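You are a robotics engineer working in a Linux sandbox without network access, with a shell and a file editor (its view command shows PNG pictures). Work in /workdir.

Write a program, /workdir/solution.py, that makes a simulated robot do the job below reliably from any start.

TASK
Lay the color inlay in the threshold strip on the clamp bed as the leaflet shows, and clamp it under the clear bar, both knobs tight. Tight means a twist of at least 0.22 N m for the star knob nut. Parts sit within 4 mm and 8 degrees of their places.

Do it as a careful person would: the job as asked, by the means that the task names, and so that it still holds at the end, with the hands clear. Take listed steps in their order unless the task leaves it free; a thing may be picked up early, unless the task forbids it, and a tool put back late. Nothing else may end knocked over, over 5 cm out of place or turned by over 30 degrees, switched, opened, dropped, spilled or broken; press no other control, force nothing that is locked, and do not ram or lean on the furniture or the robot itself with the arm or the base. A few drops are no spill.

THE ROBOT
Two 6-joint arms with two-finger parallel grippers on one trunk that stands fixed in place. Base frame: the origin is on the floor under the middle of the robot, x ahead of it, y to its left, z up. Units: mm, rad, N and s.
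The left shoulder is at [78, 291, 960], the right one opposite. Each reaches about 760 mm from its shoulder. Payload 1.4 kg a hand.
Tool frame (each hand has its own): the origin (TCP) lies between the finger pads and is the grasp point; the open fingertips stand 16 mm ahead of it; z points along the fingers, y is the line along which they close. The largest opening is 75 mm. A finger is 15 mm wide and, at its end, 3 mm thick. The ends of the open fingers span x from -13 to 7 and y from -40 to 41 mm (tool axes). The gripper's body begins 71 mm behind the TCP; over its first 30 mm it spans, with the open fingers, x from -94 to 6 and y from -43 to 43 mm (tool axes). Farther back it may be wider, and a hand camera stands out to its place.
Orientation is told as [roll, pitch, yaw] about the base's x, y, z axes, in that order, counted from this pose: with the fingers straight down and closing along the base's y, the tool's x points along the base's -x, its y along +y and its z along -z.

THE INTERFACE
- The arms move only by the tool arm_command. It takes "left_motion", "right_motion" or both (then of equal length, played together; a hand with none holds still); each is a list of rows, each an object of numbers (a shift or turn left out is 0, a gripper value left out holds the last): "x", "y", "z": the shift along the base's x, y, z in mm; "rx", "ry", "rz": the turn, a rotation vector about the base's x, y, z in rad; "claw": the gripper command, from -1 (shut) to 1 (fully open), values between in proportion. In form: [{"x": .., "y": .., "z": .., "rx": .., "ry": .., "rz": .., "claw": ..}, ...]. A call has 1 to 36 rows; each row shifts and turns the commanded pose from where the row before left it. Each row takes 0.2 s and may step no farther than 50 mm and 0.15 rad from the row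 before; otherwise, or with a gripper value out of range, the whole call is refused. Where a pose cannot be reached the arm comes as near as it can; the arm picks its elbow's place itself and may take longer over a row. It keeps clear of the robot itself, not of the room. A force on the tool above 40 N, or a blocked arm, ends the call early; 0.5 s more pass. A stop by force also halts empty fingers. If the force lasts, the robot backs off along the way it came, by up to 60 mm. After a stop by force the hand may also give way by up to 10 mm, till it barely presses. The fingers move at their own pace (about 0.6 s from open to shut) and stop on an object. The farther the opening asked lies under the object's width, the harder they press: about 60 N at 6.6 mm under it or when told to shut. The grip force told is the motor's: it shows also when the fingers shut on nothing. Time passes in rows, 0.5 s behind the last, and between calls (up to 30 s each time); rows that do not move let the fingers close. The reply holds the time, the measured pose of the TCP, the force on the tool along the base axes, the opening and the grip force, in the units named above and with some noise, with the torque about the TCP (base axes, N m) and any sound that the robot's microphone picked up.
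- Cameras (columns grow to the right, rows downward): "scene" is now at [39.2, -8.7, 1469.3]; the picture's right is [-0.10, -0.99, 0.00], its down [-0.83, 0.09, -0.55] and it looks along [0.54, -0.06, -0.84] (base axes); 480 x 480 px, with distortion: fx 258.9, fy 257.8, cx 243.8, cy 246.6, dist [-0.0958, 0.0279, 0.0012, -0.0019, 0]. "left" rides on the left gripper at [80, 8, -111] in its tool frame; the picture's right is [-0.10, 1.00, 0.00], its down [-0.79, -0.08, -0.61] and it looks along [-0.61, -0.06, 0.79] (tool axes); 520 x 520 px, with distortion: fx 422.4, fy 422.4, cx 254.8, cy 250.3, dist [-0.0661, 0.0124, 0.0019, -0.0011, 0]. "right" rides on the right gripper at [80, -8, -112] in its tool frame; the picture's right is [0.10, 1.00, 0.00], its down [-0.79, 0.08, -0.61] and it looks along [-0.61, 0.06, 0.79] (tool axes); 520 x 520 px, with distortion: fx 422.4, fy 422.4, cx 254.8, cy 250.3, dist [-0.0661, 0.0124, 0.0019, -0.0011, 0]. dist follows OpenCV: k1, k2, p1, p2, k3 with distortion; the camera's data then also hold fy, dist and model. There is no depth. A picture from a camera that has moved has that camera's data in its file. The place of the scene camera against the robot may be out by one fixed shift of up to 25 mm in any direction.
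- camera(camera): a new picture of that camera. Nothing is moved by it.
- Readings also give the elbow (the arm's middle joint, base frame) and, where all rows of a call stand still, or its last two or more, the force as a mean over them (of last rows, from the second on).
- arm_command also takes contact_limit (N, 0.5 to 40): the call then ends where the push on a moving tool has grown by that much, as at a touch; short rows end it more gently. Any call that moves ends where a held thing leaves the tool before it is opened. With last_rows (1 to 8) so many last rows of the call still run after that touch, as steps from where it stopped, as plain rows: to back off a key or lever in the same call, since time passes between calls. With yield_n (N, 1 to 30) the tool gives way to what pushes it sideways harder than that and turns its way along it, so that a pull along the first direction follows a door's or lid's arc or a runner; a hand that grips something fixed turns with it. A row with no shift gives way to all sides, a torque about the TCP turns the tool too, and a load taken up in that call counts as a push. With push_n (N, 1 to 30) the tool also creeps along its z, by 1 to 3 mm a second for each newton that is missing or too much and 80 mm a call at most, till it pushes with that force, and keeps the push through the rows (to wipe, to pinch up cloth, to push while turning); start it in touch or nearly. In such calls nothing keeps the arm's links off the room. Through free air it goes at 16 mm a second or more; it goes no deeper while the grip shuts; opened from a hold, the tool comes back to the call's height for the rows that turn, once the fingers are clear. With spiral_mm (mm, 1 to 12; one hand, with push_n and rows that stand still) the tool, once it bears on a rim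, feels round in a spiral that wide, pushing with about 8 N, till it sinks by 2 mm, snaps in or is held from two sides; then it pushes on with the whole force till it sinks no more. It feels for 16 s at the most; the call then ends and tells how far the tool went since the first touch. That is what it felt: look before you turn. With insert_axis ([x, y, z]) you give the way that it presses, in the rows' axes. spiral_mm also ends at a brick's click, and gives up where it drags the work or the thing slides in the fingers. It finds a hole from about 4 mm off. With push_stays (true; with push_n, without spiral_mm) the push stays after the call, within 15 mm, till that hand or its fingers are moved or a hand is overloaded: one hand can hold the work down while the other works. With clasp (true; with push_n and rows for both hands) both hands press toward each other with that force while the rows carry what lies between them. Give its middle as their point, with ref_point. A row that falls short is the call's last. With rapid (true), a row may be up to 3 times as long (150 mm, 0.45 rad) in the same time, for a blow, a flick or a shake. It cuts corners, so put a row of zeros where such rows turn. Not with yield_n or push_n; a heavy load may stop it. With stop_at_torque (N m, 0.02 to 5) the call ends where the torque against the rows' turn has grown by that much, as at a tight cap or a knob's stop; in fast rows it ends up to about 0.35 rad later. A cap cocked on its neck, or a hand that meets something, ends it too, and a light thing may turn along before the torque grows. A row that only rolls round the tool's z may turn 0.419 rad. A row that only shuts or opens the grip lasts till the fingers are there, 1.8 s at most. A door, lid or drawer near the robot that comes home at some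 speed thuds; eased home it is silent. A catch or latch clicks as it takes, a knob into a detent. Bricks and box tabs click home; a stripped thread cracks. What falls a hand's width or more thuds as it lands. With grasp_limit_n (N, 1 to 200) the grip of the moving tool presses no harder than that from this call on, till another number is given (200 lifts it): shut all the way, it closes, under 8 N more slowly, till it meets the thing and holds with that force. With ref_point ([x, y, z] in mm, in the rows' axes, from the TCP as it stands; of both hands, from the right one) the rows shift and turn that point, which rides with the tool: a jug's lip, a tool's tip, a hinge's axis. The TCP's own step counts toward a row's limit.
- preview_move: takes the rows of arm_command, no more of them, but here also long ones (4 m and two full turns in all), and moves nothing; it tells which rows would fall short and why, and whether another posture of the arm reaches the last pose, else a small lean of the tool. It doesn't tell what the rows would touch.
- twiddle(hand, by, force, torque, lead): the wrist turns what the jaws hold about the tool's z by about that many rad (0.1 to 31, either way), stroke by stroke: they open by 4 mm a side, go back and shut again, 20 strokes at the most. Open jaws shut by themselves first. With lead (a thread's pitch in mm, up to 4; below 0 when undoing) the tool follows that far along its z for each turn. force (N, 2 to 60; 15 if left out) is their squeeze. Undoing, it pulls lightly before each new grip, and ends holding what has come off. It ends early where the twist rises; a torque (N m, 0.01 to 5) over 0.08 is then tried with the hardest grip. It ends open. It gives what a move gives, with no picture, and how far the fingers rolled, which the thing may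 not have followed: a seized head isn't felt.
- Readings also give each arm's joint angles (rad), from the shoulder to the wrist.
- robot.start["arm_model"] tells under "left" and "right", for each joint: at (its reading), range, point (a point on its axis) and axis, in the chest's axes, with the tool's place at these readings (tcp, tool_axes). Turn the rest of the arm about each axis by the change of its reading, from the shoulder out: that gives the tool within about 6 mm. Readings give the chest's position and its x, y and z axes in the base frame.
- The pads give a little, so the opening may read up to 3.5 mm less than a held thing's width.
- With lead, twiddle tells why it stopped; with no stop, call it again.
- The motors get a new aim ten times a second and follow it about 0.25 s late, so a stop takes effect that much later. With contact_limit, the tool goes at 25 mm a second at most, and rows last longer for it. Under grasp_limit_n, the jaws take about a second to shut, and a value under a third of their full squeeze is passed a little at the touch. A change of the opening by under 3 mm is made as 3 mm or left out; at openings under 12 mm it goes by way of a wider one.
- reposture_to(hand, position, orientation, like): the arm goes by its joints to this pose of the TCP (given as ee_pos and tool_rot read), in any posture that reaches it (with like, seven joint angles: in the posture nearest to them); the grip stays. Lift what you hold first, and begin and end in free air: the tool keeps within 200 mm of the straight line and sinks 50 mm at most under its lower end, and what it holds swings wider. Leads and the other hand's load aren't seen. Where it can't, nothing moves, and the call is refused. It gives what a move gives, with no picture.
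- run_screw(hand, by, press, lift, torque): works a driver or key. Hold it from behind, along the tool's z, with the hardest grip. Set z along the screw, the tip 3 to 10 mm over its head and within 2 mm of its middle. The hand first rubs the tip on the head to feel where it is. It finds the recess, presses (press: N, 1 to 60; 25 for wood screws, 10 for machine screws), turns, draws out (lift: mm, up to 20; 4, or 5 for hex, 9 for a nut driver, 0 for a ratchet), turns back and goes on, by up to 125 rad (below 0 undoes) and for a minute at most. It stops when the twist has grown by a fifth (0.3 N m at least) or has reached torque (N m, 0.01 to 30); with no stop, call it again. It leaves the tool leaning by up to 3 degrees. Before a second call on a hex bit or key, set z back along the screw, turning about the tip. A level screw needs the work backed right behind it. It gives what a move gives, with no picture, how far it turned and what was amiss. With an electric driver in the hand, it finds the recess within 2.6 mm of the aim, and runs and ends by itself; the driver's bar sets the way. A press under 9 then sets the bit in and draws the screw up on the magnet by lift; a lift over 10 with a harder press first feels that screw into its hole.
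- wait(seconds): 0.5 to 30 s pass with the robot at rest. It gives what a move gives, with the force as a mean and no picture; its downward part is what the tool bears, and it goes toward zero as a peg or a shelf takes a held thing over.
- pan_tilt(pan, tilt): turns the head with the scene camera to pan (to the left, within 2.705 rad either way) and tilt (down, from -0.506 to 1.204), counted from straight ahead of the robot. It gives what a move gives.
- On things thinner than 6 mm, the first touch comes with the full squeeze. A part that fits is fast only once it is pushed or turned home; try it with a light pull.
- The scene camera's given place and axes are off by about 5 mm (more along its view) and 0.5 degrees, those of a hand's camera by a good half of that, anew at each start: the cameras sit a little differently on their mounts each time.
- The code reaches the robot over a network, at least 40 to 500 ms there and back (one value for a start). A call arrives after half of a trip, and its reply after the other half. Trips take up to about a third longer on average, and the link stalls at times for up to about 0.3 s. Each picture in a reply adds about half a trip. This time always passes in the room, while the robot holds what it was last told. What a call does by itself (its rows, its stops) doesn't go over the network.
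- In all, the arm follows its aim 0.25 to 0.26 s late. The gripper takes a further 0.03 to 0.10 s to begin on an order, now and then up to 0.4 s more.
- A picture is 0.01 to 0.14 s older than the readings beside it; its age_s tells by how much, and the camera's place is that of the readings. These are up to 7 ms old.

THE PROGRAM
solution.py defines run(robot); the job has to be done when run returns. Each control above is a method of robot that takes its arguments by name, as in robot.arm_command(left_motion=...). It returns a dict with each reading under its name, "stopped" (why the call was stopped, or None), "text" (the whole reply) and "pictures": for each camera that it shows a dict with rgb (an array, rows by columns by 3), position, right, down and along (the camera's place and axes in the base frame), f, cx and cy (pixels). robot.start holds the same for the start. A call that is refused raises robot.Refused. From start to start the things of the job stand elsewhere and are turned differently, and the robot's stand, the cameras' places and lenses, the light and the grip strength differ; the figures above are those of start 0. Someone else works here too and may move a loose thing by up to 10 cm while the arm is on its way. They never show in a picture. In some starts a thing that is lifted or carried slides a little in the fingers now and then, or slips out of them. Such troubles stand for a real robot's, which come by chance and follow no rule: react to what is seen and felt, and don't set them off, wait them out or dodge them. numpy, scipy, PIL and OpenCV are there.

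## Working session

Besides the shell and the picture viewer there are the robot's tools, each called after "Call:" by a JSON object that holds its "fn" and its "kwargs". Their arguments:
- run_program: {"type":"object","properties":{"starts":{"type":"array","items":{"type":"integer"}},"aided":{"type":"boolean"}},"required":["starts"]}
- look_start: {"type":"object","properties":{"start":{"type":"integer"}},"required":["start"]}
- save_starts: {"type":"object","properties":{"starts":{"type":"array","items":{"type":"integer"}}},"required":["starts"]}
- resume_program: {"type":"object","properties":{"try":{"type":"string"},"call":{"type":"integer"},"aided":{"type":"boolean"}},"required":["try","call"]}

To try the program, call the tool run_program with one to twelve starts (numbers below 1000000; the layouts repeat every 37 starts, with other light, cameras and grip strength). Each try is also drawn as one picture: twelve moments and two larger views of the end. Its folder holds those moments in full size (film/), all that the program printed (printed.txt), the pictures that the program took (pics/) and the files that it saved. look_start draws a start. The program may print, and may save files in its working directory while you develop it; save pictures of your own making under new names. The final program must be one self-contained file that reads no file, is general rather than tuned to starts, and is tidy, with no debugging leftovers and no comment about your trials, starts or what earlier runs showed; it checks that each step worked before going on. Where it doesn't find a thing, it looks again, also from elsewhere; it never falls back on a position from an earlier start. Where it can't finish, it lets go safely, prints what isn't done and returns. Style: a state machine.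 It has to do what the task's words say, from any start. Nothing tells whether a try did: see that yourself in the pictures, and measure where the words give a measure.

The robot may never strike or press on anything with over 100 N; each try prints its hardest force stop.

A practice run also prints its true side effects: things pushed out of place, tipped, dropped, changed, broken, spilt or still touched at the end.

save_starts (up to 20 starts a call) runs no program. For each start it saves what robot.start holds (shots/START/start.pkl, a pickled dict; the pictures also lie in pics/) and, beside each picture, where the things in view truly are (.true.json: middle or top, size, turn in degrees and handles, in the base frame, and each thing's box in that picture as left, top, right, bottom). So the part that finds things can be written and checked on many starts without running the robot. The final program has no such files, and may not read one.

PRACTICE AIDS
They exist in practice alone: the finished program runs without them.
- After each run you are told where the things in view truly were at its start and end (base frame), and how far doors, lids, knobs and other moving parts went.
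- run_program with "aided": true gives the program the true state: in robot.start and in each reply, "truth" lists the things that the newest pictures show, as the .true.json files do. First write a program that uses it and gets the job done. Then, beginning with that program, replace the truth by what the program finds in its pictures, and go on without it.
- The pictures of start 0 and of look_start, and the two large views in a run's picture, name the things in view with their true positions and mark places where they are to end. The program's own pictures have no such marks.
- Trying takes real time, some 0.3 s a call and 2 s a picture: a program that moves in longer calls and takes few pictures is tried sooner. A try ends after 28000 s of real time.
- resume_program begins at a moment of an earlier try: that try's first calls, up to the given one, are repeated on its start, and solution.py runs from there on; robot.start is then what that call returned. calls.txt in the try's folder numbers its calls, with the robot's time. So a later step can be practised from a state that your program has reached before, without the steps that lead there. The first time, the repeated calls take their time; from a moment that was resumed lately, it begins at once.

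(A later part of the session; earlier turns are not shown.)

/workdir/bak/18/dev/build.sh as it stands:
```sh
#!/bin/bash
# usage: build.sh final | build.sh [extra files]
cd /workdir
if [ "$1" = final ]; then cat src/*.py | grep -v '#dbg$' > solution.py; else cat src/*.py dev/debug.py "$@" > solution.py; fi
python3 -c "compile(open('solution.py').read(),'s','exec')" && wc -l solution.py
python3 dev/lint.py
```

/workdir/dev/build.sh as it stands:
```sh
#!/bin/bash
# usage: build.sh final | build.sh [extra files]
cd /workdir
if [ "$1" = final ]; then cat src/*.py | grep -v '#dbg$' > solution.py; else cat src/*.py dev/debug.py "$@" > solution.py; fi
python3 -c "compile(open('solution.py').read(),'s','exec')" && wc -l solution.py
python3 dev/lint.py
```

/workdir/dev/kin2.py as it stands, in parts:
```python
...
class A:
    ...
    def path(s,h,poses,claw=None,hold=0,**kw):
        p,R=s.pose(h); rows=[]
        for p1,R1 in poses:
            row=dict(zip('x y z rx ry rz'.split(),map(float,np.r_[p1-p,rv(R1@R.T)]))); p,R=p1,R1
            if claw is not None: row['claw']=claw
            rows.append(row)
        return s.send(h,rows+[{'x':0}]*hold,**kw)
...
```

Call:
{"fn": "resume_program", "kwargs": {"try": "056_start260", "call": 58}}

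```text
start 260: the program ran to its end; ended at 473 s after 114 calls; force stops 0; side effects: none; picture: runs/057_start260/film.png
truly, at the start (base frame, mm): grooved threshold strip middle [402.0, -20.0, 758.0], turned -90.0 degrees; blue inlay piece middle [387.0, 210.0, 758.0], turned -80.0 degrees; blue inlay piece middle [432.0, -434.0, 746.0], turned -71.0 degrees; brown inlay piece middle [360.0, -247.0, 758.0], turned -89.0 degrees; brown inlay piece middle [599.0, -347.0, 758.0], turned 49.0 degrees; green inlay piece middle [342.0, -468.0, 746.0], turned 159.0 degrees; green inlay piece middle [375.0, 334.0, 758.0], turned 130.0 degrees; pink inlay piece middle [536.0, 308.0, 758.0], turned 97.0 degrees; pink inlay piece middle [533.0, 389.0, 754.0], turned 162.0 degrees; black inlay piece middle [468.0, 282.0, 758.0], turned -149.0 degrees; black inlay piece middle [524.0, -378.0, 758.0], turned 14.0 degrees; clear pressure bar middle [647.0, -54.0, 758.0], turned 96.0 degrees; star knob nut middle [575.0, 247.0, 763.0], turned -70.0 degrees; star knob nut middle [361.0, -410.0, 763.0], turned -15.0 degrees
truly, at the end (base frame, mm): grooved threshold strip middle [517.0, -20.0, 778.0], turned -90.0 degrees; blue inlay piece middle [387.0, 210.0, 758.0], turned -80.0 degrees; blue inlay piece middle [432.0, -434.0, 746.0], turned -71.0 degrees; brown inlay piece middle [360.0, -247.0, 758.0], turned -89.0 degrees; brown inlay piece middle [599.0, -347.0, 758.0], turned 49.0 degrees; green inlay piece middle [342.0, -468.0, 746.0], turned 159.0 degrees; green inlay piece middle [375.0, 334.0, 758.0], turned 130.0 degrees; pink inlay piece middle [536.0, 308.0, 758.0], turned 97.0 degrees; pink inlay piece middle [533.0, 389.0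, 754.0], turned 162.0 degrees; black inlay piece middle [468.0, 282.0, 758.0], turned -149.0 degrees; black inlay piece middle [524.0, -378.0, 758.0], turned 14.0 degrees; clear pressure bar middle [647.0, -54.0, 758.0], turned 96.0 degrees; star knob nut middle [575.0, 247.0, 763.0], turned -70.0 degrees; star knob nut middle [361.0, -410.0, 763.0], turned -15.0 degrees
Not done: laying a black piece, laying a black piece, laying a pink piece, laying a pink piece, laying a green piece, laying a green piece, laying a brown piece, laying a brown piece, laying a blue piece, laying a blue piece, laying a bar, laying a knob, laying a knob, tightening the knobs (the strip is not where it was).
```

```bash
cd /workdir && dev/build.sh final && cmp solution.py bak/18/final_solution.py && grep -E "STATE|SETBACK|CRASH|STOPPED|SOUND" runs/057_start260/dbg.txt | cut -c1-200
```

```text
2890 solution.py
STATE SURVEY None call 0 t=0 cpu=0 rss=104
STATE CHOOSE None call 56 t=331 cpu=66 rss=632
STATE FIND ('strip', 0) call 56 t=331 cpu=66 rss=632
STATE TAKE ('strip', 0) call 56 t=331 cpu=66 rss=632
SETBACK the grip on the strip missed
STATE RECOVER ('strip', 0) call 70 t=384 cpu=91 rss=632
STATE CHOOSE ('strip', 0) call 72 t=386 cpu=91 rss=632
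STATE FIND ('strip', 0) call 72 t=386 cpu=91 rss=632
STATE TAKE ('strip', 0) call 72 t=386 cpu=91 rss=632
SETBACK the strip is not where it was
STATE RECOVER ('strip', 0) call 74 t=388 cpu=98 rss=632
STATE CHOOSE ('strip', 0) call 76 t=397 cpu=98 rss=632
STATE FIND ('strip', 0) call 76 t=397 cpu=98 rss=632
STATE TAKE ('strip', 0) call 78 t=402 cpu=99 rss=632
STATE LAY ('strip', 0) call 90 t=428 cpu=102 rss=632
STATE CHECK ('strip', 0) call 108 t=462 cpu=105 rss=632
STATE CHOOSE ('strip', 0) call 109 t=462 cpu=105 rss=632
STATE RETIRE ('strip', 0) call 109 t=462 cpu=105 rss=632
```

```bash
cd /workdir && awk '/STATE FIND/{f=1} f' runs/057_start260/dbg.txt | cut -c1-220 | head -70
```

```text
STATE FIND ('strip', 0) call 56 t=331 cpu=66 rss=632
STATE TAKE ('strip', 0) call 56 t=331 cpu=66 rss=632
plan strip right 1.62 y-92 l30 r-8 [-7.5 15.3 48.6] 68.0
look 24 right (0.99, 95) at [ -0.8   6.5 102.2] moved [ 0.4 -0.4 -0.   0.  -0.   0. ]
    perch 0 -4.93 0.33 [ -0.5 -53.8  30.8] 28.62 2.06
    perch 0 -4.93 0.33 [ -0.5 -53.8  30.8] 28.62 2.06
    perch 0 -8.72 0.33 [ -0.3 -55.8  25.7] 28.08 1.04
    perch 0 -4.94 0.33 [ -0.5 -53.8  30.8] -31.42 2.08
    perch 0 -4.94 0.33 [ -0.5 -53.8  30.8] -31.42 2.08
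    perch 0 -8.72 0.33 [ -0.3 -55.8  25.7] -31.92 1.04
    perch 0 -4.93 0.33 [ -0.5 -53.8  30.8] 88.62 2.06
    perch 0 -4.93 0.33 [ -0.5 -53.8  30.8] 88.62 2.06
    perch 0 -8.72 0.33 [ -0.3 -55.8  25.7] 88.09 1.04
    perch 0 -4.95 0.33 [ -0.5 -53.8  30.8] -91.4 2.1
    perch 0 -4.95 0.33 [ -0.5 -53.8  30.8] -91.4 2.1
    perch 0 -8.72 0.33 [ -0.3 -55.8  25.7] -91.91 1.04
    perch 0 -4.93 0.33 [ -0.5 -53.8  30.8] 148.59 2.06
    perch 0 -4.93 0.33 [ -0.5 -53.8  30.8] 148.59 2.06
    perch 0 -8.69 0.34 [ -0.3 -55.8  25.7] 148.1 1.04
    perch 0 -4.94 0.33 [ -0.5 -53.8  30.8] -151.38 2.07
    perch 0 -4.94 0.33 [ -0.5 -53.8  30.8] -151.38 2.07
    perch 0 -8.72 0.33 [ -0.3 -55.8  25.7] -151.92 1.04
    perch 1 -3.72 0.39 [  0.9 -55.5  33.1] 29.54 168.84
    perch 1 -3.72 0.39 [  0.9 -55.5  33.1] 29.54 168.84
    perch 1 -5.73 0.66 [  0.9 -57.   28.4] 29.54 168.84
    perch 1 -3.72 0.39 [  0.9 -55.5  33.1] -29.54 168.84
    perch 1 -3.72 0.39 [  0.9 -55.5  33.1] -29.54 168.84
    perch 1 -5.73 0.66 [  0.9 -57.   28.4] -29.54 168.84
    perch 1 -3.72 0.39 [  0.9 -55.5  33.1] 90.0 169.0
    perch 1 -3.72 0.39 [  0.9 -55.5  33.1] 90.0 169.0
    perch 1 -5.73 0.66 [  0.9 -57.1  28.4] 90.0 169.0
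    perch 1 -3.72 0.39 [  0.9 -55.5  33.1] -90.0 169.0
    perch 1 -3.72 0.39 [  0.9 -55.5  33.1] -90.0 169.0
    perch 1 -5.73 0.66 [  0.9 -57.1  28.4] -90.0 169.0
    perch 1 -3.71 0.39 [  0.9 -55.5  33. ] 150.46 169.16
    perch 1 -3.71 0.39 [  0.9 -55.5  33. ] 150.46 169.16
    perch 1 -5.73 0.66 [  0.9 -57.1  28.3] 150.46 169.16
    perch 1 -3.71 0.39 [  0.9 -55.5  33. ] -150.46 169.16
    perch 1 -3.71 0.39 [  0.9 -55.5  33. ] -150.46 169.16
    perch 1 -5.73 0.66 [  0.9 -57.1  28.3] -150.46 169.16
    perch 0 -6.78 0.27 [-24.6 -56.6  32.9] -30.46 11.0
    perch 0 -6.78 0.27 [-24.6 -56.6  32.9] -30.46 11.0
    perch 0 -9.12 0.36 [-24.4 -59.3  27.3] -32.05 12.57
    perch 0 -6.78 0.27 [-24.6 -56.6  32.9] 30.46 11.0
    perch 0 -6.78 0.27 [-24.6 -56.6  32.9] 30.46 11.0
    perch 0 -9.12 0.36 [-24.4 -59.3  27.3] 29.16 12.57
    perch 0 -6.78 0.27 [-24.6 -56.6  32.9] -90.0 11.0
    perch 0 -6.78 0.27 [-24.6 -56.6  32.9] -90.0 11.0
    perch 0 -9.12 0.36 [-24.4 -59.3  27.3] -91.55 12.57
    perch 0 -6.78 0.27 [-24.6 -56.6  32.9] 90.0 11.0
    perch 0 -6.78 0.27 [-24.6 -56.6  32.9] 90.0 11.0
    perch 0 -9.12 0.36 [-24.4 -59.3  27.3] 88.45 12.57
    perch 0 -6.78 0.27 [-24.6 -56.6  32.9] -149.54 11.0
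    perch 0 -6.78 0.27 [-24.6 -56.6  32.9] -149.54 11.0
    perch 0 -9.12 0.36 [-24.4 -59.3  27.3] -150.84 12.57
    perch 0 -6.78 0.27 [-24.6 -56.6  32.9] 149.54 11.0
    perch 0 -6.78 0.27 [-24.6 -56.6  32.9] 149.54 11.0
    perch 0 -9.12 0.36 [-24.4 -59.3  27.3] 147.95 12.57
    perch 3 -2.84 0.46 [-22.7 -59.5  35.7] -17.76 60.78
    perch 3 -2.84 0.46 [-22.7 -59.5  35.7] -17.76 60.78
    perch 3 -6.74 0.49 [-23.9 -62.9  30.6] -17.9 58.99
    perch 3 -1.66 0.48 [-24.  -60.1  35.7] -22.88 58.21
    perch 3 -1.66 0.48 [-24.  -60.1  35.7] -22.88 58.21
    perch 3 -6.02 0.52 [-25.1 -62.2  30.2] -22.88 58.21
    perch 3 -10.12 0.2 [-26.5 -54.5  34.7] -151.52 50.95
    perch 3 -10.12 0.2 [-26.5 -54.5  34.7] -151.52 50.95
    perch 3 -11.99 0.26 [-27.4 -57.2  28.8] -150.46 52.54
    perch 3 -5.61 0.32 [-29.  -54.9  34.9] -91.04 62.63
    perch 3 -5.61 0.32 [-29.  -54.9  34.9] -91.04 62.63
    perch 3 -8.66 0.38 [-30.3 -57.1  29.5] -91.52 62.49
```

Call:
{"fn": "run_program", "kwargs": {"starts": [296,298,301,305,309,315,318,323,326,329]}}

```text
start 296: the program ran to its end; ended at 2604 s after 1139 calls; force stops 0; side effects: none; picture: runs/058_start296/film.png
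truly, at the start (base frame, mm): grooved threshold strip middle [418.0, -133.0, 758.0], turned 84.0 degrees; blue inlay piece middle [563.0, 237.0, 758.0], turned 37.0 degrees; blue inlay piece middle [561.0, -391.0, 758.0], turned -163.0 degrees; brown inlay piece middle [637.0, -390.0, 758.0], turned -166.0 degrees; brown inlay piece middle [374.0, -342.0, 750.0], turned 48.0 degrees; green inlay piece middle [467.0, -441.0, 758.0], turned 116.0 degrees; green inlay piece middle [408.0, 228.0, 758.0], turned -170.0 degrees; pink inlay piece middle [644.0, 197.0, 758.0], turned -41.0 degrees; pink inlay piece middle [418.0, 326.0, 758.0], turned 1.0 degrees; black inlay piece middle [481.0, 301.0, 758.0], turned -128.0 degrees; black inlay piece middle [497.0, -344.0, 758.0], turned -97.0 degrees; clear pressure bar middle [721.0, -102.0, 755.0], turned 106.0 degrees; star knob nut middle [433.0, 172.0, 763.0], turned -160.0 degrees; star knob nut middle [601.0, -285.0, 763.0], turned -172.0 degrees
truly, at the end (base frame, mm): grooved threshold strip middle [567.0, -70.0, 778.0], turned 90.0 degrees; blue inlay piece middle [568.0, -58.0, 787.0], turned 90.0 degrees; blue inlay piece middle [567.0, -82.0, 787.0], turned -91.0 degrees; brown inlay piece middle [567.0, -107.0, 787.0], turned -91.0 degrees; brown inlay piece middle [568.0, -32.0, 787.0], turned 90.0 degrees; green inlay piece middle [568.0, -131.0, 787.0], turned -90.0 degrees; green inlay piece middle [567.0, -8.0, 787.0], turned 90.0 degrees; pink inlay piece middle [568.0, 15.0, 787.0], turned -90.0 degrees; pink inlay piece middle [567.0, -154.0, 787.0], turned -90.0 degrees; black inlay piece middle [568.0, 36.0, 787.0], turned 90.0 degrees; black inlay piece middle [567.0, -175.0, 787.0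], turned -90.0 degrees; clear pressure bar middle [568.0, -70.0, 799.0], turned 90.0 degrees; star knob nut middle [567.0, 82.0, 817.0], turned 96.0 degrees; star knob nut middle [566.0, -222.0, 817.0], turned 53.0 degrees
The inlay is laid and clamped.

start 298: the program ran to its end; ended at 2049 s after 917 calls; force stops 0; side effects: none; picture: runs/058_start298/film.png
truly, at the start (base frame, mm): grooved threshold strip middle [412.0, 105.0, 758.0], turned -96.0 degrees; blue inlay piece middle [351.0, 319.0, 758.0], turned -73.0 degrees; blue inlay piece middle [608.0, -272.0, 758.0], turned -97.0 degrees; brown inlay piece middle [579.0, -188.0, 758.0], turned -12.0 degrees; brown inlay piece middle [497.0, -355.0, 758.0], turned 19.0 degrees; green inlay piece middle [557.0, -331.0, 758.0], turned 53.0 degrees; green inlay piece middle [466.0, 402.0, 758.0], turned 37.0 degrees; pink inlay piece middle [543.0, 356.0, 758.0], turned -110.0 degrees; black inlay piece middle [377.0, 415.0, 758.0], turned -156.0 degrees; black inlay piece middle [334.0, -199.0, 754.0], turned 102.0 degrees; clear pressure bar middle [710.0, -48.0, 746.0], turned -90.0 degrees; star knob nut middle [422.0, 287.0, 763.0], turned -53.0 degrees; star knob nut middle [509.0, -200.0, 763.0], turned -19.0 degrees; inlay clamp bed middle [517.0, 30.0, 782.0], turned -90.0 degrees; inlay parts board middle [497.0, 30.0, 746.0], turned -90.0 degrees
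truly, at the end (base frame, mm): grooved threshold strip middle [516.0, 31.0, 778.0], turned -90.0 degrees; blue inlay piece middle [516.0, 44.0, 787.0], turned -91.0 degrees; blue inlay piece middle [516.0, 17.0, 787.0], turned -92.0 degrees; brown inlay piece middle [516.0, 68.0, 787.0], turned 89.0 degrees; brown inlay piece middle [516.0, -7.0, 787.0], turned -90.0 degrees; green inlay piece middle [517.0, -30.0, 787.0], turned -90.0 degrees; green inlay piece middle [516.0, 92.0, 787.0], turned 90.0 degrees; pink inlay piece middle [516.0, -54.0, 787.0], turned 90.0 degrees; pink inlay piece middle [516.0, 116.0, 787.0], turned 90.0 degrees; black inlay piece middle [517.0, 136.0, 787.0], turned 90.0 degrees; black inlay piece middle [516.0, -75.0, 787.0], turned -90.0 degrees; clear pressure bar middle [517.0, 31.0, 799.0], turned 90.0 degrees; star knob nut middle [517.0, 182.0, 817.0], turned -144.0 degrees; star knob nut middle [516.0, -122.0, 817.0], turned -49.0 degrees; folded crew t-shirt middle [521.0, -759.0, 769.0], turned -89.0 degrees
The inlay is laid and clamped.

start 301: the program ran to its end; ended at 2241 s after 1122 calls; force stops 0; side effects: none; picture: runs/058_start301/film.png
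truly, at the start (base frame, mm): grooved threshold strip middle [338.0, 91.0, 757.0], turned 90.0 degrees; blue inlay piece middle [428.0, 342.0, 758.0], turned -26.0 degrees; blue inlay piece middle [574.0, -265.0, 758.0], turned -108.0 degrees; brown inlay piece middle [446.0, -298.0, 758.0], turned -145.0 degrees; brown inlay piece middle [509.0, -241.0, 758.0], turned -178.0 degrees; green inlay piece middle [381.0, -132.0, 758.0], turned 78.0 degrees; green inlay piece middle [609.0, 323.0, 758.0], turned 34.0 degrees; pink inlay piece middle [535.0, 474.0, 758.0], turned -86.0 degrees; pink inlay piece middle [470.0, 485.0, 756.0], turned -110.0 degrees; black inlay piece middle [510.0, 303.0, 758.0], turned 70.0 degrees; black inlay piece middle [330.0, -362.0, 746.0], turned 77.0 degrees; clear pressure bar middle [617.0, 80.0, 758.0], turned -90.0 degrees; star knob nut middle [544.0, 409.0, 763.0], turned 45.0 degrees; star knob nut middle [590.0, -197.0, 763.0], turned 148.0 degrees; folded crew t-shirt middle [521.0, -709.0, 769.0], turned -89.0 degrees; folded crew t-shirt middle [538.0, -704.0, 749.0], turned -91.0 degrees
truly, at the end (base frame, mm): grooved threshold strip middle [515.0, 81.0, 778.0], turned 89.0 degrees; blue inlay piece middle [515.0, 92.0, 787.0], turned -91.0 degrees; blue inlay piece middle [514.0, 68.0, 787.0], turned -90.0 degrees; brown inlay piece middle [514.0, 43.0, 787.0], turned -91.0 degrees; brown inlay piece middle [515.0, 118.0, 787.0], turned 89.0 degrees; green inlay piece middle [514.0, 19.0, 787.0], turned -91.0 degrees; green inlay piece middle [515.0, 142.0, 787.0], turned 89.0 degrees; pink inlay piece middle [516.0, 166.0, 787.0], turned -91.0 degrees; pink inlay piece middle [514.0, -4.0, 787.0], turned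 89.0 degrees; black inlay piece middle [517.0, 186.0, 787.0], turned 89.0 degrees; black inlay piece middle [513.0, -25.0, 787.0], turned -91.0 degrees; clear pressure bar middle [516.0, 80.0, 799.0], turned -91.0 degrees; star knob nut middle [517.0, 232.0, 817.0], turned 51.0 degrees; star knob nut middle [513.0, -72.0, 817.0], turned -55.0 degrees; folded crew t-shirt middle [521.0, -709.0, 769.0], turned -89.0 degrees; folded crew t-shirt middle [538.0, -704.0, 749.0], turned -91.0 degrees
The inlay is laid and clamped.

start 305: the program ran to its end; ended at 2685 s after 1232 calls; force stops 0; side effects: none; picture: runs/058_start305/film.png
truly, at the start (base frame, mm): grooved threshold strip middle [432.0, -58.0, 758.0], turned -80.0 degrees; blue inlay piece middle [574.0, 330.0, 758.0], turned -115.0 degrees; blue inlay piece middle [543.0, -324.0, 758.0], turned 3.0 degrees; brown inlay piece middle [612.0, -340.0, 758.0], turned 84.0 degrees; brown inlay piece middle [372.0, -395.0, 751.0], turned 107.0 degrees; green inlay piece middle [473.0, -398.0, 758.0], turned 121.0 degrees; green inlay piece middle [431.0, 317.0, 758.0], turned 180.0 degrees; pink inlay piece middle [445.0, 392.0, 754.0], turned 29.0 degrees; pink inlay piece middle [660.0, 315.0, 758.0], turned -128.0 degrees; black inlay piece middle [619.0, 243.0, 758.0], turned -127.0 degrees; black inlay piece middle [437.0, -312.0, 758.0], turned -86.0 degrees; clear pressure bar middle [703.0, -180.0, 758.0], turned -104.0 degrees; star knob nut middle [438.0, 243.0, 763.0], turned -67.0 degrees; star knob nut middle [448.0, -249.0, 763.0], turned 6.0 degrees
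truly, at the end (base frame, mm): grooved threshold strip middle [567.0, -21.0, 778.0], turned -90.0 degrees; blue inlay piece middle [567.0, -6.0, 787.0], turned 90.0 degrees; blue inlay piece middle [566.0, -33.0, 787.0], turned -90.0 degrees; brown inlay piece middle [567.0, 17.0, 787.0], turned 90.0 degrees; brown inlay piece middle [567.0, -58.0, 787.0], turned 90.0 degrees; green inlay piece middle [567.0, -82.0, 787.0], turned -90.0 degrees; green inlay piece middle [566.0, 41.0, 787.0], turned 90.0 degrees; pink inlay piece middle [567.0, -105.0, 787.0], turned -90.0 degrees; pink inlay piece middle [567.0, 64.0, 787.0], turned 90.0 degrees; black inlay piece middle [567.0, 85.0, 787.0], turned 90.0 degrees; black inlay piece middle [567.0, -126.0, 787.0], turned -90.0 degrees; clear pressure bar middle [568.0, -21.0, 799.0], turned -90.0 degrees; star knob nut middle [567.0, 132.0, 817.0], turned 126.0 degrees; star knob nut middle [566.0, -172.0, 817.0], turned -70.0 degrees
The inlay is laid and clamped.

start 309: the program ran to its end; ended at 2253 s after 1018 calls; force stops 0; side effects: none; picture: runs/058_start309/film.png
truly, at the start (base frame, mm): grooved threshold strip middle [311.0, -104.0, 758.0], turned 89.0 degrees; blue inlay piece middle [406.0, 168.0, 758.0], turned -62.0 degrees; blue inlay piece middle [278.0, -499.0, 753.0], turned 113.0 degrees; brown inlay piece middle [573.0, -415.0, 758.0], turned 138.0 degrees; brown inlay piece middle [534.0, -353.0, 758.0], turned -100.0 degrees; green inlay piece middle [303.0, -361.0, 758.0], turned 134.0 degrees; green inlay piece middle [508.0, 288.0, 754.0], turned 93.0 degrees; pink inlay piece middle [493.0, 185.0, 758.0], turned -26.0 degrees; pink inlay piece middle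 [299.0, 250.0, 758.0], turned 106.0 degrees; black inlay piece middle [407.0, 104.0, 758.0], turned -173.0 degrees; black inlay piece middle [600.0, -328.0, 758.0], turned -47.0 degrees; clear pressure bar middle [597.0, -110.0, 758.0], turned -94.0 degrees; star knob nut middle [404.0, 253.0, 763.0], turned 124.0 degrees; star knob nut middle [330.0, -562.0, 751.0], turned -26.0 degrees; inlay clamp bed middle [467.0, -120.0, 782.0], turned -90.0 degrees; inlay parts board middle [447.0, -120.0, 746.0], turned -90.0 degrees
truly, at the end (base frame, mm): grooved threshold strip middle [467.0, -119.0, 778.0], turned 90.0 degrees; blue inlay piece middle [466.0, -106.0, 787.0], turned -90.0 degrees; blue inlay piece middle [467.0, -131.0, 787.0], turned 89.0 degrees; brown inlay piece middle [466.0, -157.0, 787.0], turned -90.0 degrees; brown inlay piece middle [466.0, -82.0, 787.0], turned 88.0 degrees; green inlay piece middle [467.0, -180.0, 787.0], turned -90.0 degrees; green inlay piece middle [466.0, -58.0, 787.0], turned 90.0 degrees; pink inlay piece middle [467.0, -34.0, 787.0], turned -90.0 degrees; pink inlay piece middle [466.0, -204.0, 787.0], turned -90.0 degrees; black inlay piece middle [467.0, -14.0, 787.0], turned 90.0 degrees; black inlay piece middle [466.0, -225.0, 787.0], turned -90.0 degrees; clear pressure bar middle [467.0, -120.0, 799.0], turned -90.0 degrees; star knob nut middle [467.0, 33.0, 817.0], turned -13.0 degrees; star knob nut middle [466.0, -271.0, 817.0], turned 27.0 degrees
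The inlay is laid and clamped.

start 315: the program ran to its end; ended at 2118 s after 1011 calls; force stops 0; side effects: none; picture: runs/058_start315/film.png
truly, at the start (base frame, mm): grooved threshold strip middle [402.0, -70.0, 758.0], turned -90.0 degrees; blue inlay piece middle [564.0, 248.0, 758.0], turned -106.0 degrees; blue inlay piece middle [423.0, -359.0, 758.0], turned -37.0 degrees; brown inlay piece middle [518.0, -330.0, 758.0], turned 89.0 degrees; brown inlay piece middle [411.0, -270.0, 758.0], turned -45.0 degrees; green inlay piece middle [326.0, -365.0, 750.0], turned -9.0 degrees; green inlay piece middle [403.0, 342.0, 746.0], turned -65.0 degrees; pink inlay piece middle [451.0, 284.0, 758.0], turned 132.0 degrees; pink inlay piece middle [525.0, 315.0, 758.0], turned 98.0 degrees; black inlay piece middle [610.0, 158.0, 758.0], turned -178.0 degrees; black inlay piece middle [349.0, -463.0, 758.0], turned 108.0 degrees; clear pressure bar middle [645.0, -87.0, 758.0], turned 89.0 degrees; star knob nut middle [446.0, 183.0, 763.0], turned 171.0 degrees; star knob nut middle [467.0, -418.0, 763.0], turned -170.0 degrees; inlay parts board middle [497.0, -70.0, 746.0], turned -90.0 degrees; inlay clamp bed middle [517.0, -70.0, 782.0], turned -90.0 degrees
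truly, at the end (base frame, mm): grooved threshold strip middle [516.0, -70.0, 778.0], turned 90.0 degrees; blue inlay piece middle [516.0, -57.0, 787.0], turned 91.0 degrees; blue inlay piece middle [517.0, -81.0, 787.0], turned -91.0 degrees; brown inlay piece middle [516.0, -108.0, 787.0], turned -90.0 degrees; brown inlay piece middle [516.0, -32.0, 787.0], turned 89.0 degrees; green inlay piece middle [517.0, -131.0, 787.0], turned -90.0 degrees; green inlay piece middle [516.0, -8.0, 787.0], turned 90.0 degrees; pink inlay piece middle [516.0, 15.0, 787.0], turned -90.0 degrees; pink inlay piece middle [517.0, -155.0, 787.0], turned 90.0 degrees; black inlay piece middle [517.0, 36.0, 787.0], turned 90.0 degrees; black inlay piece middle [516.0, -175.0, 787.0], turned -90.0 degrees; clear pressure bar middle [518.0, -70.0, 799.0], turned -90.0 degrees; star knob nut middle [517.0, 83.0, 817.0], turned -9.0 degrees; star knob nut middle [517.0, -221.0, 817.0], turned 146.0 degrees
The inlay is laid and clamped.

start 318: the program ran to its end; ended at 1896 s after 880 calls; force stops 0; side effects: none; picture: runs/058_start318/film.png
truly, at the start (base frame, mm): grooved threshold strip middle [352.0, -20.0, 758.0], turned -90.0 degrees; blue inlay piece middle [453.0, 321.0, 758.0], turned 165.0 degrees; blue inlay piece middle [303.0, -231.0, 758.0], turned -125.0 degrees; brown inlay piece middle [440.0, -245.0, 758.0], turned -27.0 degrees; brown inlay piece middle [277.0, -358.0, 746.0], turned 90.0 degrees; green inlay piece middle [488.0, -373.0, 758.0], turned -9.0 degrees; green inlay piece middle [404.0, 393.0, 752.0], turned -176.0 degrees; pink inlay piece middle [330.0, 338.0, 758.0], turned 112.0 degrees; black inlay piece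 middle [389.0, 273.0, 758.0], turned 98.0 degrees; black inlay piece middle [481.0, -451.0, 746.0], turned -156.0 degrees; clear pressure bar middle [567.0, -20.0, 758.0], turned -90.0 degrees; star knob nut middle [437.0, 211.0, 763.0], turned -125.0 degrees; star knob nut middle [476.0, -315.0, 763.0], turned 19.0 degrees; inlay clamp bed middle [467.0, -20.0, 782.0], turned -90.0 degrees; inlay parts board middle [447.0, -20.0, 746.0], turned -90.0 degrees
truly, at the end (base frame, mm): grooved threshold strip middle [466.0, -20.0, 778.0], turned -90.0 degrees; blue inlay piece middle [466.0, -31.0, 787.0], turned 90.0 degrees; blue inlay piece middle [466.0, -7.0, 787.0], turned -90.0 degrees; brown inlay piece middle [466.0, 18.0, 787.0], turned 90.0 degrees; brown inlay piece middle [466.0, -58.0, 787.0], turned -90.0 degrees; green inlay piece middle [467.0, -81.0, 787.0], turned -90.0 degrees; green inlay piece middle [466.0, 42.0, 787.0], turned 90.0 degrees; pink inlay piece middle [466.0, 65.0, 787.0], turned 90.0 degrees; pink inlay piece middle [467.0, -105.0, 787.0], turned 90.0 degrees; black inlay piece middle [467.0, 86.0, 787.0], turned 90.0 degrees; black inlay piece middle [466.0, -125.0, 787.0], turned -90.0 degrees; clear pressure bar middle [468.0, -20.0, 799.0], turned -90.0 degrees; star knob nut middle [467.0, 133.0, 817.0], turned 142.0 degrees; star knob nut middle [467.0, -171.0, 817.0], turned -93.0 degrees; folded crew t-shirt middle [471.0, -809.0, 769.0], turned -89.0 degrees
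The inlay is laid and clamped.

start 323: the program ran to its end; ended at 1983 s after 935 calls; force stops 0; side effects: none; picture: runs/058_start323/film.png
truly, at the start (base frame, mm): grooved threshold strip middle [296.0, 79.0, 758.0], turned 90.0 degrees; blue inlay piece middle [355.0, 357.0, 758.0], turned 150.0 degrees; blue inlay piece middle [282.0, -240.0, 754.0], turned -76.0 degrees; brown inlay piece middle [494.0, -288.0, 758.0], turned -57.0 degrees; brown inlay piece middle [416.0, -413.0, 758.0], turned 170.0 degrees; green inlay piece middle [591.0, -230.0, 758.0], turned 57.0 degrees; green inlay piece middle [503.0, 230.0, 758.0], turned -177.0 degrees; pink inlay piece middle [332.0, 282.0, 758.0], turned 2.0 degrees; pink inlay piece middle [556.0, 207.0, 758.0], turned -128.0 degrees; black inlay piece middle [563.0, 305.0, 758.0], turned -133.0 degrees; black inlay piece middle [278.0, -346.0, 753.0], turned -41.0 degrees; clear pressure bar middle [567.0, -20.0, 758.0], turned -90.0 degrees; star knob nut middle [497.0, 304.0, 763.0], turned 0.0 degrees; star knob nut middle [327.0, -411.0, 763.0], turned 94.0 degrees; inlay clamp bed middle [467.0, -20.0, 782.0], turned -90.0 degrees; inlay parts board middle [447.0, -20.0, 746.0], turned -90.0 degrees
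truly, at the end (base frame, mm): grooved threshold strip middle [467.0, -19.0, 778.0], turned 90.0 degrees; blue inlay piece middle [467.0, -32.0, 787.0], turned 90.0 degrees; blue inlay piece middle [466.0, -7.0, 787.0], turned -90.0 degrees; brown inlay piece middle [466.0, 18.0, 787.0], turned 89.0 degrees; brown inlay piece middle [466.0, -57.0, 787.0], turned -90.0 degrees; green inlay piece middle [467.0, -81.0, 787.0], turned -90.0 degrees; green inlay piece middle [466.0, 42.0, 787.0], turned 90.0 degrees; pink inlay piece middle [467.0, -104.0, 787.0], turned -90.0 degrees; pink inlay piece middle [467.0, 66.0, 787.0], turned 90.0 degrees; black inlay piece middle [467.0, 86.0, 787.0], turned 90.0 degrees; black inlay piece middle [466.0, -125.0, 787.0], turned -90.0 degrees; clear pressure bar middle [468.0, -19.0, 799.0], turned 90.0 degrees; star knob nut middle [468.0, 133.0, 817.0], turned -80.0 degrees; star knob nut middle [467.0, -171.0, 817.0], turned -21.0 degrees; folded crew t-shirt middle [471.0, -809.0, 769.0], turned -89.0 degrees; folded crew t-shirt middle [488.0, -804.0, 749.0], turned -91.0 degrees
The inlay is laid and clamped.

start 326: the program ran to its end; ended at 2551 s after 1231 calls; force stops 0; side effects: none; picture: runs/058_start326/film.png
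truly, at the start (base frame, mm): grooved threshold strip middle [432.0, -82.0, 758.0], turned 109.0 degrees; blue inlay piece middle [617.0, 212.0, 758.0], turned -79.0 degrees; blue inlay piece middle [528.0, -256.0, 758.0], turned -81.0 degrees; brown inlay piece middle [468.0, -304.0, 758.0], turned -99.0 degrees; brown inlay piece middle [640.0, -340.0, 758.0], turned -59.0 degrees; green inlay piece middle [579.0, -338.0, 758.0], turned -37.0 degrees; green inlay piece middle [395.0, 365.0, 758.0], turned 55.0 degrees; pink inlay piece middle [638.0, 330.0, 758.0], turned 158.0 degrees; pink inlay piece middle [509.0, 235.0, 758.0], turned -117.0 degrees; black inlay piece middle [535.0, 340.0, 758.0], turned -10.0 degrees; black inlay piece middle [718.0, -234.0, 752.0], turned -19.0 degrees; clear pressure bar middle [735.0, -10.0, 752.0], turned -97.0 degrees; star knob nut middle [576.0, 279.0, 763.0], turned 43.0 degrees; star knob nut middle [441.0, -406.0, 763.0], turned 101.0 degrees
truly, at the end (base frame, mm): grooved threshold strip middle [566.0, -20.0, 778.0], turned -90.0 degrees; blue inlay piece middle [566.0, -6.0, 787.0], turned -90.0 degrees; blue inlay piece middle [566.0, -32.0, 787.0], turned -90.0 degrees; brown inlay piece middle [566.0, 18.0, 787.0], turned 90.0 degrees; brown inlay piece middle [566.0, -57.0, 787.0], turned -90.0 degrees; green inlay piece middle [566.0, -81.0, 787.0], turned -90.0 degrees; green inlay piece middle [566.0, 42.0, 787.0], turned 90.0 degrees; pink inlay piece middle [566.0, -104.0, 787.0], turned 90.0 degrees; pink inlay piece middle [566.0, 65.0, 787.0], turned 90.0 degrees; black inlay piece middle [567.0, 86.0, 787.0], turned 90.0 degrees; black inlay piece middle [566.0, -125.0, 787.0], turned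 -90.0 degrees; clear pressure bar middle [567.0, -21.0, 799.0], turned -90.0 degrees; star knob nut middle [567.0, 132.0, 817.0], turned -112.0 degrees; star knob nut middle [566.0, -172.0, 817.0], turned 56.0 degrees
The inlay is laid and clamped.

start 329: the program ran to its end; ended at 2240 s after 999 calls; force stops 0; side effects: none; picture: runs/058_start329/film.png
truly, at the start (base frame, mm): grooved threshold strip middle [402.0, -70.0, 758.0], turned -90.0 degrees; blue inlay piece middle [537.0, 324.0, 758.0], turned -30.0 degrees; blue inlay piece middle [504.0, -436.0, 758.0], turned -105.0 degrees; brown inlay piece middle [442.0, -430.0, 758.0], turned 175.0 degrees; brown inlay piece middle [624.0, -289.0, 758.0], turned -132.0 degrees; green inlay piece middle [558.0, -367.0, 758.0], turned 114.0 degrees; green inlay piece middle [563.0, 182.0, 758.0], turned 15.0 degrees; pink inlay piece middle [464.0, 157.0, 758.0], turned 162.0 degrees; pink inlay piece middle [445.0, 246.0, 758.0], turned 75.0 degrees; black inlay piece middle [397.0, 312.0, 758.0], turned -74.0 degrees; black inlay piece middle [321.0, -402.0, 751.0], turned -64.0 degrees; clear pressure bar middle [627.0, 0.0, 758.0], turned 93.0 degrees; star knob nut middle [601.0, 256.0, 763.0], turned -89.0 degrees; star knob nut middle [328.0, -273.0, 757.0], turned 167.0 degrees
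truly, at the end (base frame, mm): grooved threshold strip middle [516.0, -69.0, 778.0], turned 90.0 degrees; blue inlay piece middle [516.0, -56.0, 787.0], turned -90.0 degrees; blue inlay piece middle [516.0, -80.0, 787.0], turned -90.0 degrees; brown inlay piece middle [516.0, -106.0, 787.0], turned -90.0 degrees; brown inlay piece middle [516.0, -31.0, 787.0], turned 90.0 degrees; green inlay piece middle [516.0, -130.0, 787.0], turned -90.0 degrees; green inlay piece middle [516.0, -7.0, 787.0], turned 90.0 degrees; pink inlay piece middle [516.0, 16.0, 787.0], turned 90.0 degrees; pink inlay piece middle [515.0, -153.0, 787.0], turned 90.0 degrees; black inlay piece middle [516.0, 37.0, 787.0], turned 90.0 degrees; black inlay piece middle [515.0, -174.0, 787.0], turned -90.0 degrees; clear pressure bar middle [517.0, -69.0, 799.0], turned -90.0 degrees; star knob nut middle [517.0, 83.0, 817.0], turned -170.0 degrees; star knob nut middle [516.0, -221.0, 817.0], turned -167.0 degrees
The inlay is laid and clamped.
```

```bash
cd /workdir && cmp solution.py bak/18/final_solution.py && echo same; ls runs/058_start305 runs/058_start305/film; ls runs/058_start305/pics | tail -30; grep -n "PIECES\b" src/40_things.py; sed -n '/^def piece/,/^PIECES/p' src/40_things.py | head -60
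```

```text
same
runs/058_start305:
calls.txt
film
film.png
pics
printed.txt
solution.py

runs/058_start305/film:
00_0s.png
01_52s.png
02_151s.png
03_244s.png
04_389s.png
05_599s.png
06_932s.png
07_1147s.png
08_1419s.png
09_1756s.png
10_2399s.png
11_2685s.png
721_left.json
721_left.png
728_right.json
728_right.png
729_left.json
729_left.png
737_right.json
737_right.png
741_left.json
741_left.png
743_left.json
743_left.png
751_left.json
751_left.png
754_left.json
754_left.png
766_left.json
766_left.png
769_right.json
769_right.png
777_right.json
777_right.png
782_right.json
782_right.png
796_right.json
796_right.png
800_left.json
800_left.png
948_right.json
948_right.png
168:PIECES = [Piece(*row) for row in PATTERN]
```

View /workdir/runs/058_start305/film.png

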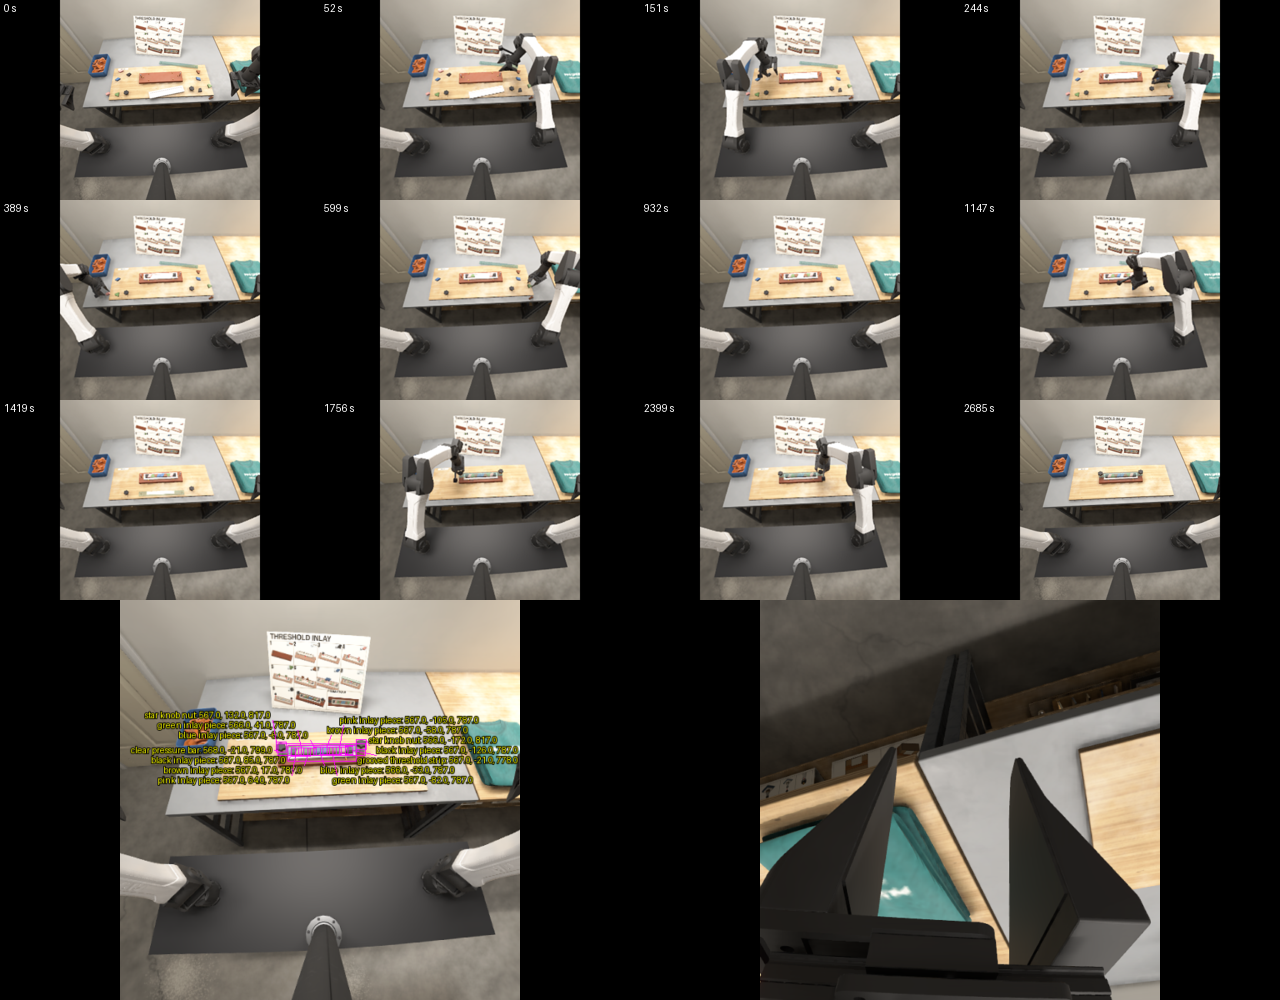

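```bash
cd /workdir && sed -n 95,215p src/40_things.py; ls runs/058_start305/pics/*right.png | xargs -n1 basename | tr '\n' ' '
```

```text
        self.own_gap = (GROOVE_SIZE[0] - 240) / 2 + 2 * JOINT * (middle + 120) / 24
        seat = pose((middle - self.own_gap, 0, GROOVE_FLOOR))
        self.seats = [seat, HALF_TURN @ seat]
        self.slant = (far[0] - near[0]) / (2 * half)


class Knob(Kind):
    def __init__(self):
        turns = degrees(-20, 20, 8)
        lobe = (LOBE_RADIUS - 1.9 + 1.9 * np.cos(6 * turns))[:, None] * np.stack([np.cos(turns), np.sin(turns)], axis=1)
        pair = np.array(prism([*lobe, *-lobe], HUB_HEIGHT, KNOB_HEIGHT - 1.1))
        star = [Solid(pair @ rot_z(turn), 4.0, beyond=16.3) for turn in degrees(0, 120, 60)]
        hub = Solid(lathe([(HUB_RADIUS, 0), (HUB_RADIUS, KNOB_HEIGHT)], sides=12), 30.0)
        jaws = [Jaw(rot_z(turn)[:, 0], (HUB_HEIGHT + 2) * UP, 6, (0,), (0, 12, -12), True)
                for turn in degrees(30, 150, 60)]
        downs = [-UP, UP, (0, 1, 0), (0, 0.88, -0.47)]
        super().__init__("knob", "black", [*star, hub], downs, math.pi / 3, jaws, 20)
        self.edged = star


class Slab(Kind):
    def __init__(self, name, colour, size, skews):
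        jaws = [Jaw(np.eye(3)[1], size[2] / 2 * UP, size[2] / 2, np.arange(-120, 121, 20), skews, True)]
        super().__init__(name, colour, [Solid(box(*size[:2], 0, size[2]), 3.0)], [-UP], math.pi, jaws, 60)
        self.size = size


class Strip(Slab):
    def __init__(self):
        super().__init__("strip", "white", STRIP_SIZE, (0, 8, -8))
        (length, width, height), (long, wide, _) = STRIP_SIZE, GROOVE_SIZE
        rims = [np.add(box(length, (width - wide) / 2, 0, height), (0, k * (width + wide) / 4, 0)) for k in (1, -1)]
        rims += [np.add(box((length - long) / 2, width, 0, height), (k * (length + long) / 4, 0, 0)) for k in (1, -1)]
        self.edged = [self.solids[0], Solid(box(long, wide, GROOVE_FLOOR, height), 3.1).hollowed()]
        self.solids = [Solid(corners, 1e3) for corners in (box(length, width, 0, GROOVE_FLOOR), *rims)]


def inward_of(seat):
    """The way from a seat toward the middle of the groove, in the strip's frame."""
    return -np.sign(seat[0, 3]) * np.eye(3)[0]


class Thing:
    """A loose part, with its pose on the bench where that is known and the grips that were tried on it.

    A laid piece has a seat in the strip's frame, as far out in the groove as it can get. It was last
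    seen inward of that by a gap; with its kind's own gap, it is just where the leaflet shows it.
    """

    def __init__(self, kind):
        self.kind, self.T, self.last_place, self.laid = kind, None, None, False
        self.seat, self.gap, self.tried, self.last_turn = np.eye(4), 0.0, [], np.zeros((3, 3))

    def forget(self):
        if self.T is not None:
            self.last_place, self.last_turn = self.middle, self.T[:3, :3]
        self.T, self.laid = None, False

    def found_at(self, T):
        """Takes up a pose. A piece on its side, whose two faces look the same, keeps the top that it had."""
        self.T, over = T, T @ pose(self.kind.height * UP, rot_y(math.pi))
        if self.kind.reversible and abs(T[2, 2]) < 0.5 and np.sum((over - T)[:3, :3] * self.last_turn) > 0:
            self.T = over

    @property
    def middle(self):
        return apply(self.T, self.kind.middle)

    @property
    def in_strip(self):
        return shifted(self.seat, max(self.gap, 0) * inward_of(self.seat))


PIECES = [Piece(*row) for row in PATTERN]
KNOB, STRIP, BAR = Knob(), Strip(), Slab("bar", None, BAR_SIZE, range(-30, 31, 6))

# One finger, with y counted outward from its pad.
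FINGER_OUTER = np.array([[5.64, 3.22, 13.17], [5.84, 7.55, -11.96], [6.13, 24.87, -53.99]])
FINGER_INNER = np.array([[-7.49, -0.52, 12.38], [-51.3, 2.24, -35.8]])
FINGER_TIP = np.array([[4.22, 0.21, 16.97], [4.92, 2.03, 18.02]])
FINGER_LENGTH, FINGER_EDGE, HEEL = 17.0, 6.0, (-93.0, 0.0, -54.0)


def both_fingers(points, opening):
    points = np.asarray(points, float) + (0, opening / 2, 0)
    return points, points * (1, -1, 1)
000_right.png 026_right.png 029_right.png 032_right.png 034_right.png 037_right.png 039_right.png 042_right.png 045_right.png 056_right.png 060_right.png 064_right.png 074_right.png 082_right.png 1264_right.png 130_right.png 132_right.png 141_right.png 145_right.png 154_right.png 160_right.png 229_right.png 239_right.png 242_right.png 252_right.png 258_right.png 318_right.png 330_right.png 332_right.png 340_right.png 344_right.png 353_right.png 358_right.png 367_right.png 373_right.png 375_right.png 386_right.png 388_right.png 396_right.png 398_right.png 407_right.png 410_right.png 418_right.png 425_right.png 428_right.png 430_right.png 440_right.png 444_right.png 452_right.png 455_right.png 465_right.png 470_right.png 479_right.png 485_right.png 514_right.png 523_right.png 527_right.png 536_right.png 539_right.png 548_right.png 553_right.png 565_right.png 571_right.png 574_right.png 584_right.png 587_right.png 595_right.png 597_right.png 605_right.png 608_right.png 616_right.png 622_right.png 625_right.png 639_right.png 645_right.png 647_right.png 661_right.png 667_right.png 671_right.png 683_right.png 697_right.png 704_right.png 706_right.png 714_right.png 717_right.png 720_right.png 728_right.png 737_right.png 769_right.png 777_right.png 782_right.png 796_right.png 948_right.png 
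```

```bash
cd /workdir && python3 - <<'EOF'
import glob,os
from PIL import Image,ImageDraw
fs=sorted(glob.glob('runs/058_start305/pics/*_right.png'),key=lambda f:int(os.path.basename(f).split('_')[0]))
fs=[f for f in fs if 250<int(os.path.basename(f).split('_')[0])<620]
print(len(fs))
n=8; s=220
im=Image.new('RGB',(n*s,((len(fs)+n-1)//n)*s))
for i,f in enumerate(fs):
    t=Image.open(f).convert('RGB').resize((s,s)); ImageDraw.Draw(t).text((4,4),os.path.basename(f),fill=(255,0,0)); im.paste(t,((i%n)*s,(i//n)*s))
im.save('/tmp/s305.png')
EOF
```

```text
47
```

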